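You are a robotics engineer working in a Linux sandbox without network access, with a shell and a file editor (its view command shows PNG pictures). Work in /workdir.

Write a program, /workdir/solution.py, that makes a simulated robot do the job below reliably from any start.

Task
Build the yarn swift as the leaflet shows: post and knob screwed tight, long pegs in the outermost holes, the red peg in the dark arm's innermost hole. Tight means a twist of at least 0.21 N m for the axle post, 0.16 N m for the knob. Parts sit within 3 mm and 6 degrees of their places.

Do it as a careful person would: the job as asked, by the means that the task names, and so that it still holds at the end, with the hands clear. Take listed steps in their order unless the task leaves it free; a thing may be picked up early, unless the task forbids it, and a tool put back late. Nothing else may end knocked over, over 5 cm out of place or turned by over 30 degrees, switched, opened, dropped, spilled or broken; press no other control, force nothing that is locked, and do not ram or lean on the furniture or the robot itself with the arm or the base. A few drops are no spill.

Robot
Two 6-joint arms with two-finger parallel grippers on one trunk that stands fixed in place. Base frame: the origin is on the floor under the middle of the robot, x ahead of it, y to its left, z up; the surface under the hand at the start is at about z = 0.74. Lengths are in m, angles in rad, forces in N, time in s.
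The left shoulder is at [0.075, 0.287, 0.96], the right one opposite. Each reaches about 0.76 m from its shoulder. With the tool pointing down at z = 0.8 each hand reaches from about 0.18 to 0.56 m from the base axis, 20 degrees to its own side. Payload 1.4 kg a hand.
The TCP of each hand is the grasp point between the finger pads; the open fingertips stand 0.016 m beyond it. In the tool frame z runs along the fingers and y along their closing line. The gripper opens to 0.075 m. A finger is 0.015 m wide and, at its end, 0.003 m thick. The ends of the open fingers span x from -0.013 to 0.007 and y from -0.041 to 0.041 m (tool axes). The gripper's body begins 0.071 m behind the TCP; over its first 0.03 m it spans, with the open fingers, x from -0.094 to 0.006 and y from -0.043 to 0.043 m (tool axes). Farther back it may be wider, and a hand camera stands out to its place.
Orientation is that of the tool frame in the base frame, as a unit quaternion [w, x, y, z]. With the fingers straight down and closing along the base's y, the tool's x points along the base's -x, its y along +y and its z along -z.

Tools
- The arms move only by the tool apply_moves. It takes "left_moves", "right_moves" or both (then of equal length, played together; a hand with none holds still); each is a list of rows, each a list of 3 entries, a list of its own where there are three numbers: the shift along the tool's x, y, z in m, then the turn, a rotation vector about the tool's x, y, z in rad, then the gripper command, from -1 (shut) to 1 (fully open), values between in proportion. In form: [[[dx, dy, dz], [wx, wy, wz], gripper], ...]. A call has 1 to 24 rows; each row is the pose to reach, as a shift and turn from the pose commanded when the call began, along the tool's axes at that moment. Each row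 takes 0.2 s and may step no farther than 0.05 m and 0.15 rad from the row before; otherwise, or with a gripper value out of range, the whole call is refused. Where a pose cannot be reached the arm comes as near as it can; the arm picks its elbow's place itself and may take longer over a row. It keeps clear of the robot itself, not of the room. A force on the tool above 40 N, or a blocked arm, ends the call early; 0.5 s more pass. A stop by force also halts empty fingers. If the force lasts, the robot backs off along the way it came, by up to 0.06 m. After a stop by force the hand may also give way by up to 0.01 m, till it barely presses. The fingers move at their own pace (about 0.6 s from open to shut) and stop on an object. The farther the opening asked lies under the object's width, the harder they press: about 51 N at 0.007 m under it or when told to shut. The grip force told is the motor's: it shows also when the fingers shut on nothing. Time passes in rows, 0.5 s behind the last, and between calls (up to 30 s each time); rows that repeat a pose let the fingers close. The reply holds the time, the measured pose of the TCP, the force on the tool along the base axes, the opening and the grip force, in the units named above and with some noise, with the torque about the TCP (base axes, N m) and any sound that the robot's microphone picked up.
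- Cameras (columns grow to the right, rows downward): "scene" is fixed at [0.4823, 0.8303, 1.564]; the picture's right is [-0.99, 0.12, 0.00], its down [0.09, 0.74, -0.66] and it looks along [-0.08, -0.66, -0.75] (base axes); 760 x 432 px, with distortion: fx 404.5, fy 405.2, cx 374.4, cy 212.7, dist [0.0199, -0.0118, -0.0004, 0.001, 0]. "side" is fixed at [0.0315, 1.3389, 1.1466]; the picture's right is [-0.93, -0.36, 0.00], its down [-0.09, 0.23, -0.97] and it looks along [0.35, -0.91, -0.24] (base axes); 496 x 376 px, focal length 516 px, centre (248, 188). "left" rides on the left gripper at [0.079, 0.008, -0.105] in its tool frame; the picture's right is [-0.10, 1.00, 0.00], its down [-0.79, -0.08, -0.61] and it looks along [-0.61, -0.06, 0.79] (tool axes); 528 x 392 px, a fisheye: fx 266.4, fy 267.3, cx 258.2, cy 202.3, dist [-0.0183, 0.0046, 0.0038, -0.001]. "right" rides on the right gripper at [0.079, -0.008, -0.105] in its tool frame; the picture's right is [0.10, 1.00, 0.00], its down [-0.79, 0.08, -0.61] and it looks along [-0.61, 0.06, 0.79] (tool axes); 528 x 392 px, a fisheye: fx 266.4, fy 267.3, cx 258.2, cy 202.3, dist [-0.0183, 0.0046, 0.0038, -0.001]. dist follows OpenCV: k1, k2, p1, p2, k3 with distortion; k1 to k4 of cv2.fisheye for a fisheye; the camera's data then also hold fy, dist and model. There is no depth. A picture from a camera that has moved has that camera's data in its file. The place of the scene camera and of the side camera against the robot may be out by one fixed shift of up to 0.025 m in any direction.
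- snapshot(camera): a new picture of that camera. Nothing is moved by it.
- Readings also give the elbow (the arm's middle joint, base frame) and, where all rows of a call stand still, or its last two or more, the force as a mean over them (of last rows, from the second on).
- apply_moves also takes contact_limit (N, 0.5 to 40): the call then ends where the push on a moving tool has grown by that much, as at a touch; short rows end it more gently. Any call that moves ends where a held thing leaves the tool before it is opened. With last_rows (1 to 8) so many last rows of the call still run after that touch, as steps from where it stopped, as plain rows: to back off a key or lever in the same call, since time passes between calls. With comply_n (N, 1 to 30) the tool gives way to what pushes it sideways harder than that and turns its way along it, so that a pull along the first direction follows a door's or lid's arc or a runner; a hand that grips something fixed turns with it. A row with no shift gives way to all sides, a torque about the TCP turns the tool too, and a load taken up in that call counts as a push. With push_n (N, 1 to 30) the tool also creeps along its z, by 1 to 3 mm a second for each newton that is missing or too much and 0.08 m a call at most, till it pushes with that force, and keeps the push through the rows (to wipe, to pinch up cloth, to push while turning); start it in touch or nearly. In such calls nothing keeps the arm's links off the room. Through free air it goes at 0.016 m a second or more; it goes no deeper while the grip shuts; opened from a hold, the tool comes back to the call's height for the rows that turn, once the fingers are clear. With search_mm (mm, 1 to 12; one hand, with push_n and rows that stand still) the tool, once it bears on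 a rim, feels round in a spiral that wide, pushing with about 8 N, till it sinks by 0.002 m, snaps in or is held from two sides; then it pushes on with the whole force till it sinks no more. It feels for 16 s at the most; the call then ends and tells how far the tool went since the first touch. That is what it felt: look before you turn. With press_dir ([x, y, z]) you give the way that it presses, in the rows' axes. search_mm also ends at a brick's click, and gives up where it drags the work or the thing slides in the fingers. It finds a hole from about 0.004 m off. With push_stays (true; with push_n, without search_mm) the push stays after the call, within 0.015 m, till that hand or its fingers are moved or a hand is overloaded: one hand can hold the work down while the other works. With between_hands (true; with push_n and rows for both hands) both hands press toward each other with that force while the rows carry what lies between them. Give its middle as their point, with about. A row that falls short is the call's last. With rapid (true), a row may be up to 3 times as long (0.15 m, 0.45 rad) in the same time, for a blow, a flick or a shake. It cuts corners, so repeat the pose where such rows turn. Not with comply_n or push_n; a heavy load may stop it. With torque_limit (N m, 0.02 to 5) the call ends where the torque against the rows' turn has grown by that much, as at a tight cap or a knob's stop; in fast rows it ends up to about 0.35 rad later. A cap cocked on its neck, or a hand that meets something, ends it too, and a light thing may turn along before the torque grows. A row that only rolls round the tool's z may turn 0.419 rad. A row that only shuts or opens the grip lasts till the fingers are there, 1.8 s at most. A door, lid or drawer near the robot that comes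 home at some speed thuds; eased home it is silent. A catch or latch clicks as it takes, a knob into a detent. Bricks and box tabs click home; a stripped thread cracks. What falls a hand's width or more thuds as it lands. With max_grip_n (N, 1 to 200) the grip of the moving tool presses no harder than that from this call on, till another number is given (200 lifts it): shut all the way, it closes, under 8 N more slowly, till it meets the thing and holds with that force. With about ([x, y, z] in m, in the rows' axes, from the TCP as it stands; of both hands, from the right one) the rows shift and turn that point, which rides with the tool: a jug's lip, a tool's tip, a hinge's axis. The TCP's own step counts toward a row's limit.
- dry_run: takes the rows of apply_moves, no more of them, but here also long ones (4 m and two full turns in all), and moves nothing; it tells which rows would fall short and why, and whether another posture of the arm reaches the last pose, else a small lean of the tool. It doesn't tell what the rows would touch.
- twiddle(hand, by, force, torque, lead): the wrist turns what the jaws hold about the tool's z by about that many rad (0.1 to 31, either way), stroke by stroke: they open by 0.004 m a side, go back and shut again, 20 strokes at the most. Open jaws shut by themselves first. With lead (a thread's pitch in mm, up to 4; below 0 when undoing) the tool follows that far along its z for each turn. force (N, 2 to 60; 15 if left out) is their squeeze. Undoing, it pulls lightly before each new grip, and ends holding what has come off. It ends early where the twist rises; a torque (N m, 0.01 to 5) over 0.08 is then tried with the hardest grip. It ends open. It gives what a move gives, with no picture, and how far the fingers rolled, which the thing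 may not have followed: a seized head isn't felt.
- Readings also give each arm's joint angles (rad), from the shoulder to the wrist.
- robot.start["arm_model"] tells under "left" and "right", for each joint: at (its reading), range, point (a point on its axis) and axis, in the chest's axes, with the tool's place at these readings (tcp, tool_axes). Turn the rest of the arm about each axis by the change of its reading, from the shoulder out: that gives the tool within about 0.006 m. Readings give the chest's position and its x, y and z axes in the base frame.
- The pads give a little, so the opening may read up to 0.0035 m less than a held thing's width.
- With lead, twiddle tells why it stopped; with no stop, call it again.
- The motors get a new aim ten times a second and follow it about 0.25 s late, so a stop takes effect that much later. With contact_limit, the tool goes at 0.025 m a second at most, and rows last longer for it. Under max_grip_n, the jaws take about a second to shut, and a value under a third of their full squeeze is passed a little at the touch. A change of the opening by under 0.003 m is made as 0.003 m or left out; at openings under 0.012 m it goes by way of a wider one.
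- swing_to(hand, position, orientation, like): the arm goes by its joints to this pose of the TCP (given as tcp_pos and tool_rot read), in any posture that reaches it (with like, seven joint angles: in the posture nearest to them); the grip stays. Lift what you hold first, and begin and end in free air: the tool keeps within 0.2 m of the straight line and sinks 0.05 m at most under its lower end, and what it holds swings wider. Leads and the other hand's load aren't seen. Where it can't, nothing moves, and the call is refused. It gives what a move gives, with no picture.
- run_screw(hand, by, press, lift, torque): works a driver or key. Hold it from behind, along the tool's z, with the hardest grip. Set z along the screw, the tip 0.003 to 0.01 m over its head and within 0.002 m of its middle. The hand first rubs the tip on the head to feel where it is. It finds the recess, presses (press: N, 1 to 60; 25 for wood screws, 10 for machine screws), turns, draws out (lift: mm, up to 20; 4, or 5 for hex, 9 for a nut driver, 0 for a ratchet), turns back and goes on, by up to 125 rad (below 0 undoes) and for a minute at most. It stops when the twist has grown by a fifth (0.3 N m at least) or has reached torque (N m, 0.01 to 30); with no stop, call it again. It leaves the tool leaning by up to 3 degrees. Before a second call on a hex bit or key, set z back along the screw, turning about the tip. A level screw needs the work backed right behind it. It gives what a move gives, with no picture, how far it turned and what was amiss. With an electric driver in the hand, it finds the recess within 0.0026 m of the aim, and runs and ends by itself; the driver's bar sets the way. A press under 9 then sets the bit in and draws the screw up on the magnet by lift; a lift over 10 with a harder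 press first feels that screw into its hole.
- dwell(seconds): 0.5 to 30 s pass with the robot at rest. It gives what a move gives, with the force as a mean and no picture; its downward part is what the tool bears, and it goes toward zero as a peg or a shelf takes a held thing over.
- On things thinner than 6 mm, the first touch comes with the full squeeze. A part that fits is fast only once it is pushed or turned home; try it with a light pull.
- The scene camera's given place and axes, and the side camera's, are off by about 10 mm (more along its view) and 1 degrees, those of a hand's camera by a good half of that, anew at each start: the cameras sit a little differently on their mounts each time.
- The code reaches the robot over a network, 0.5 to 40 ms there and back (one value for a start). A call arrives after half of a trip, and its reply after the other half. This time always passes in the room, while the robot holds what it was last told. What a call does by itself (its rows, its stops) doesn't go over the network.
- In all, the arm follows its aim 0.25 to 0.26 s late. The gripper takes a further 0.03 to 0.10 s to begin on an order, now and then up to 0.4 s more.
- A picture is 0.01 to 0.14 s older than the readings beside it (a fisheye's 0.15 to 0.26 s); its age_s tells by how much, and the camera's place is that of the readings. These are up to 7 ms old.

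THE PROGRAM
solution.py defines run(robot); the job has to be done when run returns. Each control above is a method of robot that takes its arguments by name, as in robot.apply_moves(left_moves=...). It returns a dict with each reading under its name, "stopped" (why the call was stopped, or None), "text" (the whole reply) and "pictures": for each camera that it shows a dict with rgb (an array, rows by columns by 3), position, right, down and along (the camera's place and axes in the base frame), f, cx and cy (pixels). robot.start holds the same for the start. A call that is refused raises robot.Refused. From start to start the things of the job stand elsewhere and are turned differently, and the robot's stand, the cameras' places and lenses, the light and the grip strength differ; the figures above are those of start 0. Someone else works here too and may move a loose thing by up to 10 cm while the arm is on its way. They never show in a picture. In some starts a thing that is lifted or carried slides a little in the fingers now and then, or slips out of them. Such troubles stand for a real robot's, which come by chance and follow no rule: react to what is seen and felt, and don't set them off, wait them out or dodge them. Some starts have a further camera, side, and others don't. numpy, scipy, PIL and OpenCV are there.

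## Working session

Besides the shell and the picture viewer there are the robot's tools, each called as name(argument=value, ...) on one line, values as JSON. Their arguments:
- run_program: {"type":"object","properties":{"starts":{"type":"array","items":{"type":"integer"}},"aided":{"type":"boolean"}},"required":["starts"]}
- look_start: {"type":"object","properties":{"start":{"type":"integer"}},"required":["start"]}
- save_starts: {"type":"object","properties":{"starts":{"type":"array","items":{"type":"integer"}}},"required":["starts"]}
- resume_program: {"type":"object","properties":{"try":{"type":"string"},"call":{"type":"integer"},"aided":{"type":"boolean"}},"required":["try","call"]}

Start 0 reads:
time_s: 0.0
left_tcp_pos: [0.2597, 0.0818, 1.0195]
left_tool_rot: [0.0, 0.001, 1.0, -0.004]
left_contact_force: [0.8, 0.7, 0.2]
left_moment: [0.02, 0.0, 0.03]
left_finger_gap: 0.075
left_gripper_force: 0.1
left_joint angles: [0.726, 0.218, 0.0, 1.426, 1.492, 1.564, 0.724]
left_elbow: [0.118, 0.2492, 1.2181]
right_tcp_pos: [0.3398, -0.1958, 0.962]
right_tool_rot: [-0.01, 0.0, 1.0, -0.002]
right_contact_force: [0.1, 0.7, 0.1]
right_moment: [-0.01, 0.01, 0.0]
right_finger_gap: 0.075
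right_gripper_force: 0.1
right_joint angles: [0.309, 0.279, 0.0, 1.581, 1.3, 1.567, 0.309]
right_elbow: [0.148, -0.2721, 1.2139]
chest position: [0.0, 0.0001, 0.96]
chest axes: [[1.0, 0.0, 0.0], [0.0, 1.0, 0.0], [0.0, 0.0, 1.0]]
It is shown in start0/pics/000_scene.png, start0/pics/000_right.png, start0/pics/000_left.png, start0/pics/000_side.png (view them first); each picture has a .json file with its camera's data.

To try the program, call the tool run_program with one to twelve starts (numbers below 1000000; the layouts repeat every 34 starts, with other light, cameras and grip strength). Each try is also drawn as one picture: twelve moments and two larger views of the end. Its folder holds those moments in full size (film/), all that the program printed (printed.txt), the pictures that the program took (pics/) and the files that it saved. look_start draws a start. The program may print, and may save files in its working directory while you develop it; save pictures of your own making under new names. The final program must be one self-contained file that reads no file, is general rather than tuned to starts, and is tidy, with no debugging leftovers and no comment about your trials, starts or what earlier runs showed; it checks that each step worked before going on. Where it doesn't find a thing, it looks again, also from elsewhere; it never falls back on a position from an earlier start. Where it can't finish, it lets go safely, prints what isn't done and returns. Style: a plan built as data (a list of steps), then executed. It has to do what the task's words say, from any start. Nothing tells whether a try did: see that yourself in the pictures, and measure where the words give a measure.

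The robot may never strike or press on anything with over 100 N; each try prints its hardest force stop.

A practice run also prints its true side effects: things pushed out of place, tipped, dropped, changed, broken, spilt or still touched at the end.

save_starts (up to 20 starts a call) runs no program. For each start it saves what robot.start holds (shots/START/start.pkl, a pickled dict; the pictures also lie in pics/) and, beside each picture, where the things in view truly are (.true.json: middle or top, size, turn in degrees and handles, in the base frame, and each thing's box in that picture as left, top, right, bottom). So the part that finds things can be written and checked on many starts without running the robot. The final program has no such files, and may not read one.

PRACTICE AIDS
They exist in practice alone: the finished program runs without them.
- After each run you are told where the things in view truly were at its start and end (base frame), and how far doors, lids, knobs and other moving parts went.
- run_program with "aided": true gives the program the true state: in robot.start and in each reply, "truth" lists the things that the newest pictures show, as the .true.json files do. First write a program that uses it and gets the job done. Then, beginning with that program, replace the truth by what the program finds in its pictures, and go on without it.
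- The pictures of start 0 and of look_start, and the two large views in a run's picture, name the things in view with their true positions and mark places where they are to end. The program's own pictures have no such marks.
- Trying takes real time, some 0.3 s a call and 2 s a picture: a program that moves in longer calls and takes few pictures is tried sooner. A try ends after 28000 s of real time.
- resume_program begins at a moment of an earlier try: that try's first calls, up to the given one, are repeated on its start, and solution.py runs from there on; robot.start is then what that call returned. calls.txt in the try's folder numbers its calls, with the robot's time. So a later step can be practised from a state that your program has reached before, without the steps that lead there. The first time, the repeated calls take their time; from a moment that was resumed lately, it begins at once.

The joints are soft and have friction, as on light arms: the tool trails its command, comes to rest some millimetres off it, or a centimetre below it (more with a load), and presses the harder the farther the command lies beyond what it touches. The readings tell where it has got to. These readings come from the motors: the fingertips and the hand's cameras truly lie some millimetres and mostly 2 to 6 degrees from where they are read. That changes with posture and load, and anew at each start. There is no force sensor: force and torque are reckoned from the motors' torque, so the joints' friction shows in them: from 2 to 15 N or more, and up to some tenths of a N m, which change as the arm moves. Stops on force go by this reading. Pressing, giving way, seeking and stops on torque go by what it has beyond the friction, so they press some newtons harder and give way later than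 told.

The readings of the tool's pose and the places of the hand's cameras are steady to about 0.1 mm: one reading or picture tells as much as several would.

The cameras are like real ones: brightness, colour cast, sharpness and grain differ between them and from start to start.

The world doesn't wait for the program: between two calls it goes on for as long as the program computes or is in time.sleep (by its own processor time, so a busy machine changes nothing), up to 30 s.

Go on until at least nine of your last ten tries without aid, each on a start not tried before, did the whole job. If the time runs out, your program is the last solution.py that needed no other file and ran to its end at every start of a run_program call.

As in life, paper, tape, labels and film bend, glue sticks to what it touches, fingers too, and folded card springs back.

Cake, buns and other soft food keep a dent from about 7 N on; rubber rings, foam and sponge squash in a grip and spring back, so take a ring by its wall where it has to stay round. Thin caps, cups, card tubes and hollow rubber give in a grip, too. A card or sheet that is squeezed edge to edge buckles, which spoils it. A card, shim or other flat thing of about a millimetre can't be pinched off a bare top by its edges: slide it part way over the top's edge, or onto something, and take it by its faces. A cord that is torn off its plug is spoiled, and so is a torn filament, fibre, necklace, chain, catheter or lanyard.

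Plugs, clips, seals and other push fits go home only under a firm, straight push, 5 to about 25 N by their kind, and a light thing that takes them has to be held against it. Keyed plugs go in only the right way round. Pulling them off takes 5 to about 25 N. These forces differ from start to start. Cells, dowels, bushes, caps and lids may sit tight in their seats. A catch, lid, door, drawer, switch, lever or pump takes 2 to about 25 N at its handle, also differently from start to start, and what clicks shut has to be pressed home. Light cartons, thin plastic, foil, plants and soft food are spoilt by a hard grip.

```bash
cd /workdir; ls -laR . | head -50; cat start0/pics/*.json; nproc; free -g; python3 -c "import cv2, scipy, numpy; print(cv2.__version__, scipy.__version__, numpy.__version__)"; pip list 2>/dev/null
```

```text
.:
total 16
drwxr-xr-x  4 agent agent 4096 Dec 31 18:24 .
drwxr-xr-x 22 root  root  4096 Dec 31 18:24 ..
drwxr-xr-x  2 agent agent 4096 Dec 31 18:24 pics
drwxr-xr-x  3 agent agent 4096 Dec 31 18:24 start0

./pics:
total 8
drwxr-xr-x 2 agent agent 4096 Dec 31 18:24 .
drwxr-xr-x 4 agent agent 4096 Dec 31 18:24 ..

./start0:
total 12
drwxr-xr-x 3 agent agent 4096 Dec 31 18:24 .
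drwxr-xr-x 4 agent agent 4096 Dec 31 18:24 ..
drwxr-xr-x 2 agent agent 4096 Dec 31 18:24 pics

./start0/pics:
total 1228
drwxr-xr-x 2 agent agent   4096 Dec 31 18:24 .
drwxr-xr-x 3 agent agent   4096 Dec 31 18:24 ..
-rw-r--r-- 1 agent agent    276 Jan  1  1970 000_left.json
-rw-r--r-- 1 agent agent 325067 Jan  1  1970 000_left.png
-rw-r--r-- 1 agent agent    276 Jan  1  1970 000_right.json
-rw-r--r-- 1 agent agent 253476 Jan  1  1970 000_right.png
-rw-r--r-- 1 agent agent    275 Jan  1  1970 000_scene.json
-rw-r--r-- 1 agent agent 390504 Jan  1  1970 000_scene.png
-rw-r--r-- 1 agent agent    198 Jan  1  1970 000_side.json
-rw-r--r-- 1 agent agent 258028 Jan  1  1970 000_side.png
{"position": [0.1803, 0.0899, 1.1247], "right": [0.1015, 0.9948, -0.0084], "down": [0.7874, -0.0751, 0.6119], "along": [0.6081, -0.0687, -0.7909], "f": 266.4, "cx": 258.2, "cy": 202.3, "fy": 267.3, "dist": [-0.0183, 0.0046, 0.0038, -0.001], "model": "fisheye", "age_s": 0.199}{"position": [0.2627, -0.2032, 1.0682], "right": [-0.0962, 0.9953, -0.0008], "down": [0.7986, 0.0776, 0.5968], "along": [0.5941, 0.0568, -0.8024], "f": 266.4, "cx": 258.2, "cy": 202.3, "fy": 267.3, "dist": [-0.0183, 0.0046, 0.0038, -0.001], "model": "fisheye", "age_s": 0.167}{"position": [0.4823, 0.8303, 1.564], "right": [-0.9925, 0.1222, 0.0], "down": [0.0913, 0.7415, -0.6647], "along": [-0.0813, -0.6597, -0.7471], "f": 404.5, "cx": 374.4, "cy": 212.7, "fy": 405.2, "dist": [0.0199, -0.0118, -0.0004, 0.001, 0], "model": "radial", "age_s": 0.046}{"position": [0.0315, 1.3389, 1.1466], "right": [-0.934, -0.3574, 0.0], "down": [-0.0864, 0.2259, -0.9703], "along": [0.3468, -0.9062, -0.2419], "f": 516.5, "cx": 248.0, "cy": 188.0, "age_s": 0.046}2
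               total        used        free      shared  buff/cache   available
Mem:               3           0           3           0           0           3
Swap:              0           0           0
4.12.0 1.16.1 2.3.5
```

View /workdir/start0/pics/000_scene.png

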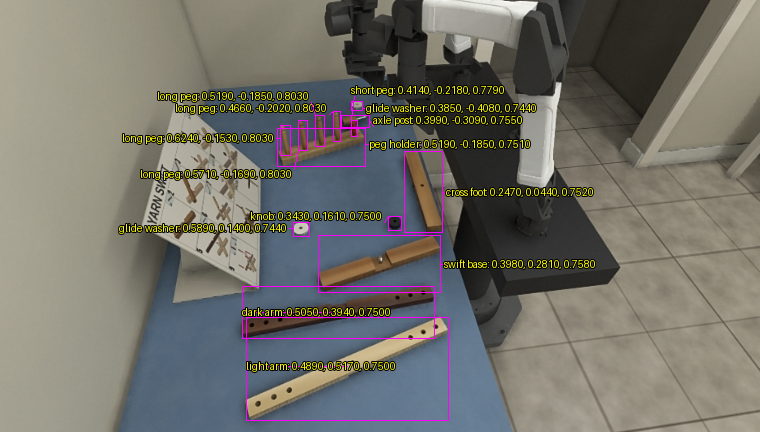

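View /workdir/start0/pics/000_right.png

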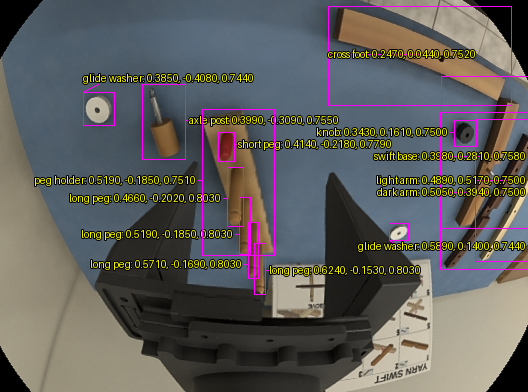

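View /workdir/start0/pics/000_left.png

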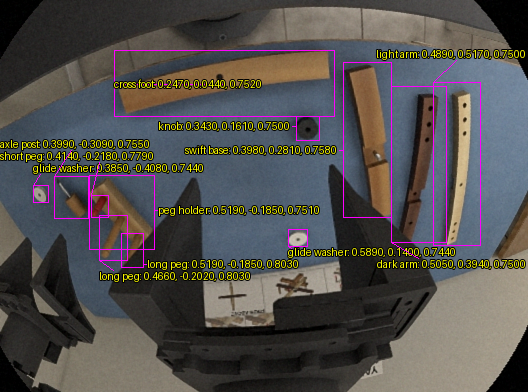

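View /workdir/start0/pics/000_side.png

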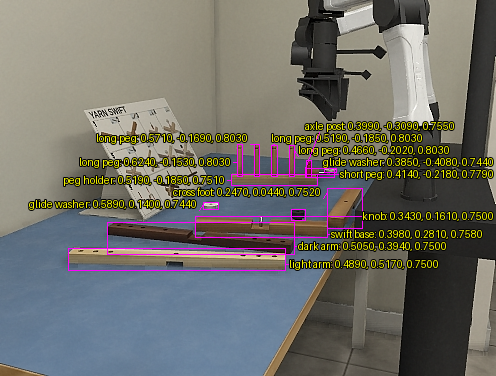

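save_starts(starts=[0,1,2,3,4,5,6,7,8,9,10,11,12,13,14,15,16,17,18,19])

```text
shots/0: start.pkl, pics/000_scene.true.json, pics/000_right.true.json, pics/000_left.true.json, pics/000_side.true.json
shots/1: start.pkl, pics/000_scene.true.json, pics/000_right.true.json, pics/000_left.true.json, pics/000_side.true.json
shots/2: start.pkl, pics/000_scene.true.json, pics/000_right.true.json, pics/000_left.true.json, pics/000_side.true.json
shots/3: start.pkl, pics/000_scene.true.json, pics/000_right.true.json, pics/000_left.true.json, pics/000_side.true.json
shots/4: start.pkl, pics/000_scene.true.json, pics/000_right.true.json, pics/000_left.true.json, pics/000_side.true.json
shots/5: start.pkl, pics/000_scene.true.json, pics/000_right.true.json, pics/000_left.true.json, pics/000_side.true.json
shots/6: start.pkl, pics/000_scene.true.json, pics/000_right.true.json, pics/000_left.true.json, pics/000_side.true.json
shots/7: start.pkl, pics/000_scene.true.json, pics/000_right.true.json, pics/000_left.true.json, pics/000_side.true.json
shots/8: start.pkl, pics/000_scene.true.json, pics/000_right.true.json, pics/000_left.true.json, pics/000_side.true.json
shots/9: start.pkl, pics/000_scene.true.json, pics/000_right.true.json, pics/000_left.true.json, pics/000_side.true.json
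shots/10: start.pkl, pics/000_scene.true.json, pics/000_right.true.json, pics/000_left.true.json, pics/000_side.true.json
shots/11: start.pkl, pics/000_scene.true.json, pics/000_right.true.json, pics/000_left.true.json, pics/000_side.true.json
shots/12: start.pkl, pics/000_scene.true.json, pics/000_right.true.json, pics/000_left.true.json, pics/000_side.true.json
shots/13: start.pkl, pics/000_scene.true.json, pics/000_right.true.json, pics/000_left.true.json, pics/000_side.true.json
shots/14: start.pkl, pics/000_scene.true.json, pics/000_right.true.json, pics/000_left.true.json, pics/000_side.true.json
shots/15: start.pkl, pics/000_scene.true.json, pics/000_right.true.json, pics/000_left.true.json, pics/000_side.true.json
shots/16: start.pkl, pics/000_scene.true.json, pics/000_right.true.json, pics/000_left.true.json, pics/000_side.true.json
shots/17: start.pkl, pics/000_scene.true.json, pics/000_right.true.json, pics/000_left.true.json, pics/000_side.true.json
shots/18: start.pkl, pics/000_scene.true.json, pics/000_right.true.json, pics/000_left.true.json, pics/000_side.true.json
shots/19: start.pkl, pics/000_scene.true.json, pics/000_right.true.json, pics/000_left.true.json, pics/000_side.true.json
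```

```bash
cd /workdir; ls -R shots/0; cat shots/0/pics/000_scene.true.json; echo; python3 -c "
import pickle
d=pickle.load(open('shots/0/start.pkl','rb'))
for k,v in d.items():
    if k=='pictures':
        for c,p in v.items():
            print(c,{kk:(vv if kk!='rgb' else vv.shape) for kk,vv in p.items()})
    else: print(k,':',v)
"
```

```text
shots/0:
pics
start.pkl

shots/0/pics:
000_left.json
000_left.png
000_left.true.json
000_right.json
000_right.png
000_right.true.json
000_scene.json
000_scene.png
000_scene.true.json
000_side.json
000_side.png
000_side.true.json
{"time_s": 0.0, "things": [{"name": "swift base", "centre": [0.398, 0.281, 0.758], "size": [0.3, 0.04, 0.036], "yaw": -166.0, "tilt": 0, "foot_top_z": [0.74, 0.776], "box": [318, 235, 440, 292]}, {"name": "cross foot", "centre": [0.247, 0.044, 0.752], "size": [0.3, 0.04, 0.024], "yaw": 91.0, "tilt": 0, "foot_top_z": [0.74, 0.764], "box": [404, 151, 442, 232]}, {"name": "glide washer", "centre": [0.589, 0.14, 0.744], "size": [0.04, 0.04, 0.008], "yaw": 98.0, "tilt": 0, "foot_top_z": [0.74, 0.748], "box": [293, 222, 309, 236]}, {"name": "glide washer", "centre": [0.385, -0.408, 0.744], "size": [0.04, 0.04, 0.008], "yaw": 55.0, "tilt": 0, "foot_top_z": [0.74, 0.748], "box": [351, 101, 362, 110]}, {"name": "dark arm", "centre": [0.505, 0.394, 0.75], "size": [0.42, 0.032, 0.02], "yaw": 4.0, "tilt": 0, "foot_top_z": [0.74, 0.76], "box": [242, 286, 434, 338]}, {"name": "light arm", "centre": [0.489, 0.517, 0.75], "size": [0.42, 0.032, 0.02], "yaw": 16.0, "tilt": 0, "foot_top_z": [0.74, 0.76], "box": [246, 317, 448, 420]}, {"name": "long peg", "centre": [0.466, -0.202, 0.803], "size": [0.016, 0.016, 0.117], "yaw": -73.0, "tilt": 0, "foot_top_z": [0.745, 0.862], "box": [333, 111, 340, 141]}, {"name": "long peg",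 "centre": [0.519, -0.185, 0.803], "size": [0.016, 0.016, 0.117], "yaw": -73.0, "tilt": 0, "foot_top_z": [0.745, 0.862], "box": [315, 115, 324, 146]}, {"name": "long peg", "centre": [0.571, -0.169, 0.803], "size": [0.016, 0.016, 0.117], "yaw": -73.0, "tilt": 0, "foot_top_z": [0.745, 0.862], "box": [298, 120, 307, 150]}, {"name": "long peg", "centre": [0.624, -0.153, 0.803], "size": [0.016, 0.016, 0.117], "yaw": -73.0, "tilt": 0, "foot_top_z": [0.745, 0.862], "box": [280, 125, 290, 155]}, {"name": "short peg", "centre": [0.414, -0.218, 0.779], "size": [0.016, 0.016, 0.067], "yaw": -73.0, "tilt": 0, "foot_top_z": [0.745, 0.812], "box": [351, 120, 357, 136]}, {"name": "axle post", "centre": [0.399, -0.309, 0.755], "size": [0.03, 0.03, 0.094], "yaw": -166.0, "tilt": 90, "foot_top_z": [0.739, 0.77], "box": [341, 115, 369, 127]}, {"name": "knob", "centre": [0.343, 0.161, 0.75], "size": [0.034, 0.034, 0.02], "yaw": 155.0, "tilt": 0, "foot_top_z": [0.74, 0.76], "box": [388, 216, 401, 230]}, {"name": "peg holder", "centre": [0.519, -0.185, 0.751], "size": [0.05, 0.27, 0.022], "yaw": -73.0, "tilt": 0, "foot_top_z": [0.74, 0.762], "box": [277, 128, 365, 166]}]}
stopped : None
text : time_s: 0.0
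left_tcp_pos: [0.2597, 0.0818, 1.0195]
left_tool_rot: [0.0, 0.001, 1.0, -0.004]
left_contact_force: [0.8, 0.7, 0.2]
left_moment: [0.02, 0.0, 0.03]
left_finger_gap: 0.075
left_gripper_force: 0.1
left_joint angles: [0.726, 0.218, 0.0, 1.426, 1.492, 1.564, 0.724]
left_elbow: [0.118, 0.2492, 1.2181]
right_tcp_pos: [0.3398, -0.1958, 0.962]
right_tool_rot: [-0.01, 0.0, 1.0, -0.002]
right_contact_force: [0.1, 0.7, 0.1]
right_moment: [-0.01, 0.01, 0.0]
right_finger_gap: 0.075
right_gripper_force: 0.1
right_joint angles: [0.309, 0.279, 0.0, 1.581, 1.3, 1.567, 0.309]
right_elbow: [0.148, -0.2721, 1.2139]
chest position: [0.0, 0.0001, 0.96]
chest axes: [[1.0, 0.0, 0.0], [0.0, 1.0, 0.0], [0.0, 0.0, 1.0]]
time_s : 0.0
left_tcp_pos : [0.2597, 0.0818, 1.0195]
left_tool_rot : [0.0, 0.001, 1.0, -0.004]
left_contact_force : [0.8, 0.7, 0.2]
left_moment : [0.02, 0.0, 0.03]
left_finger_gap : 0.075
left_gripper_force : 0.1
left_joint angles : [0.726, 0.218, 0.0, 1.426, 1.492, 1.564, 0.724]
left_elbow : [0.118, 0.2492, 1.2181]
right_tcp_pos : [0.3398, -0.1958, 0.962]
right_tool_rot : [-0.01, 0.0, 1.0, -0.002]
right_contact_force : [0.1, 0.7, 0.1]
right_moment : [-0.01, 0.01, 0.0]
right_finger_gap : 0.075
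right_gripper_force : 0.1
right_joint angles : [0.309, 0.279, 0.0, 1.581, 1.3, 1.567, 0.309]
right_elbow : [0.148, -0.2721, 1.2139]
chest position : [0.0, 0.0001, 0.96]
chest axes : [[1.0, 0.0, 0.0], [0.0, 1.0, 0.0], [0.0, 0.0, 1.0]]
scene {'position': array([0.4823, 0.8303, 1.564 ]), 'right': array([-0.9925,  0.1222,  0.    ]), 'down': array([ 0.0913,  0.7415, -0.6647]), 'along': array([-0.0813, -0.6597, -0.7471]), 'f': 404.5, 'cx': 374.4, 'cy': 212.7, 'fy': 405.2, 'dist': array([ 0.0199, -0.0118, -0.0004,  0.001 ,  0.    ]), 'model': 'radial', 'age_s': 0.046, 'rgb': (432, 760, 3)}
right {'position': array([ 0.2627, -0.2032,  1.0682]), 'right': array([-9.620e-02,  9.953e-01, -8.000e-04]), 'down': array([0.7986, 0.0776, 0.5968]), 'along': array([ 0.5941,  0.0568, -0.8024]), 'f': 266.4, 'cx': 258.2, 'cy': 202.3, 'fy': 267.3, 'dist': array([-0.0183,  0.0046,  0.0038, -0.001 ]), 'model': 'fisheye', 'age_s': 0.167, 'rgb': (392, 528, 3)}
left {'position': array([0.1803, 0.0899, 1.1247]), 'right': array([ 0.1015,  0.9948, -0.0084]), 'down': array([ 0.7874, -0.0751,  0.6119]), 'along': array([ 0.6081, -0.0687, -0.7909]), 'f': 266.4, 'cx': 258.2, 'cy': 202.3, 'fy': 267.3, 'dist': array([-0.0183,  0.0046,  0.0038, -0.001 ]), 'model': 'fisheye', 'age_s': 0.199, 'rgb': (392, 528, 3)}
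side {'position': array([0.0315, 1.3389, 1.1466]), 'right': array([-0.934 , -0.3574,  0.    ]), 'down': array([-0.0864,  0.2259, -0.9703]), 'along': array([ 0.3468, -0.9062, -0.2419]), 'f': 516.5, 'cx': 248.0, 'cy': 188.0, 'age_s': 0.046, 'rgb': (376, 496, 3)}
arm_model : {'left': {'at': [0.72658, 0.21799, 0.0, 1.42593, 1.49243, 1.56416, 0.72414], 'range': [[-2.58309, 3.01942], [-1.53589, 2.05949], [0.0, 0.0], [0.03491, 3.05433], [-1.53589, 1.53589], [0.03491, 3.10669], [-2.05949, 2.05949]], 'point': [[0.06, 0.3, -0.0409], [0.0749, 0.2867, 0.0], [0.0749, 0.2867, 0.0], [0.1176, 0.2488, 0.2577], [0.3035, 0.0835, 0.2997], [0.3334, 0.057, 0.2259], [0.3038, 0.083, 0.1904]], 'axis': [[0.0, 0.0, -1.0], [0.6643, 0.7474, 0.0], [0.0, 0.0, 0.0], [0.6643, 0.7474, 0.0], [0.6643, 0.7474, 0.0], [0.7474, -0.6643, 0.0051], [0.0006, 0.0083, 1.0]], 'slides': [False, False, False, False, False, False, False], 'tcp': [0.2597, 0.082, 0.0594], 'tool_axes': [[-1.0, 0.0024, 0.0006], [0.0024, 1.0, -0.0083], [-0.0006, -0.0083, -1.0]]}, 'right': {'at': [0.30927, 0.27925, 0.0, 1.58127, 1.29957, 1.56765, 0.3091], 'range': [[-2.58309, 3.01942], [-1.53589, 2.05949], [0.0, 0.0], [0.03491, 3.05433], [-1.53589, 1.53589], [0.03491, 3.10669], [-2.05949, 2.05949]], 'point': [[0.06, -0.3, -0.0409], [0.079, -0.2939, 0.0], [0.079, -0.2939, 0.0], [0.1483, -0.2717, 0.2538], [0.3883, -0.195, 0.2413], [0.4246, -0.1835, 0.1666], [0.3864, -0.1956, 0.132]], 'axis': [[0.0, 0.0, 1.0], [-0.3044, 0.9525, 0.0], [0.0, 0.0, 0.0], [-0.3044, 0.9525, 0.0], [-0.3044, 0.9525, 0.0], [-0.9524, -0.3044, 0.0185], [-0.0186, -0.0027, -0.9998]], 'slides': [False, False, False, False, False, False, False], 'tcp': [0.3399, -0.1959, 0.0018], 'tool_axes': [[-0.9998, -0.0002, 0.0186], [-0.0002, 1.0, -0.0027], [-0.0186, -0.0027, -0.9998]]}}
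```

save_starts(starts=[20,21,22,23,24,25,26,27,28,29,30,31,32,33])

```text
shots/20: start.pkl, pics/000_scene.true.json, pics/000_right.true.json, pics/000_left.true.json, pics/000_side.true.json
shots/21: start.pkl, pics/000_scene.true.json, pics/000_right.true.json, pics/000_left.true.json, pics/000_side.true.json
shots/22: start.pkl, pics/000_scene.true.json, pics/000_right.true.json, pics/000_left.true.json, pics/000_side.true.json
shots/23: start.pkl, pics/000_scene.true.json, pics/000_right.true.json, pics/000_left.true.json, pics/000_side.true.json
shots/24: start.pkl, pics/000_scene.true.json, pics/000_right.true.json, pics/000_left.true.json, pics/000_side.true.json
shots/25: start.pkl, pics/000_scene.true.json, pics/000_right.true.json, pics/000_left.true.json, pics/000_side.true.json
shots/26: start.pkl, pics/000_scene.true.json, pics/000_right.true.json, pics/000_left.true.json, pics/000_side.true.json
shots/27: start.pkl, pics/000_scene.true.json, pics/000_right.true.json, pics/000_left.true.json, pics/000_side.true.json
shots/28: start.pkl, pics/000_scene.true.json, pics/000_right.true.json, pics/000_left.true.json, pics/000_side.true.json
shots/29: start.pkl, pics/000_scene.true.json, pics/000_right.true.json, pics/000_left.true.json, pics/000_side.true.json
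shots/30: start.pkl, pics/000_scene.true.json, pics/000_right.true.json, pics/000_left.true.json, pics/000_side.true.json
shots/31: start.pkl, pics/000_scene.true.json, pics/000_right.true.json, pics/000_left.true.json, pics/000_side.true.json
shots/32: start.pkl, pics/000_scene.true.json, pics/000_right.true.json, pics/000_left.true.json, pics/000_side.true.json
shots/33: start.pkl, pics/000_scene.true.json, pics/000_right.true.json, pics/000_left.true.json, pics/000_side.true.json
```

```bash
cd /workdir; mkdir -p v; python3 -c "
import cv2, numpy as np
for k in range(3):
    ims=[]
    for s in range(k*12,k*12+12):
        if s>33: ims.append(np.zeros((330,580,3),np.uint8)); continue
        im=cv2.imread(f'shots/{s}/pics/000_scene.png')
        print(s,im.shape)
        im=cv2.resize(im,(580,330),interpolation=cv2.INTER_AREA)
        cv2.putText(im,str(s),(5,20),0,0.7,(0,0,255),2)
        ims.append(im)
    cv2.imwrite(f'v/scenes{k}.png',np.vstack([np.hstack(ims[i*3:i*3+3]) for i in range(4)]))
"
```

```text
0 (432, 760, 3)
1 (432, 760, 3)
2 (432, 760, 3)
3 (432, 760, 3)
4 (432, 760, 3)
5 (432, 760, 3)
6 (432, 760, 3)
7 (432, 760, 3)
8 (432, 760, 3)
9 (432, 760, 3)
10 (432, 760, 3)
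11 (432, 760, 3)
12 (432, 760, 3)
13 (432, 760, 3)
14 (432, 760, 3)
15 (432, 760, 3)
16 (432, 760, 3)
17 (432, 760, 3)
18 (432, 760, 3)
19 (432, 760, 3)
20 (432, 760, 3)
21 (432, 760, 3)
22 (432, 760, 3)
23 (432, 760, 3)
24 (432, 760, 3)
25 (432, 760, 3)
26 (432, 760, 3)
27 (432, 760, 3)
28 (432, 760, 3)
29 (432, 760, 3)
30 (432, 760, 3)
31 (432, 760, 3)
32 (432, 760, 3)
33 (432, 760, 3)
```

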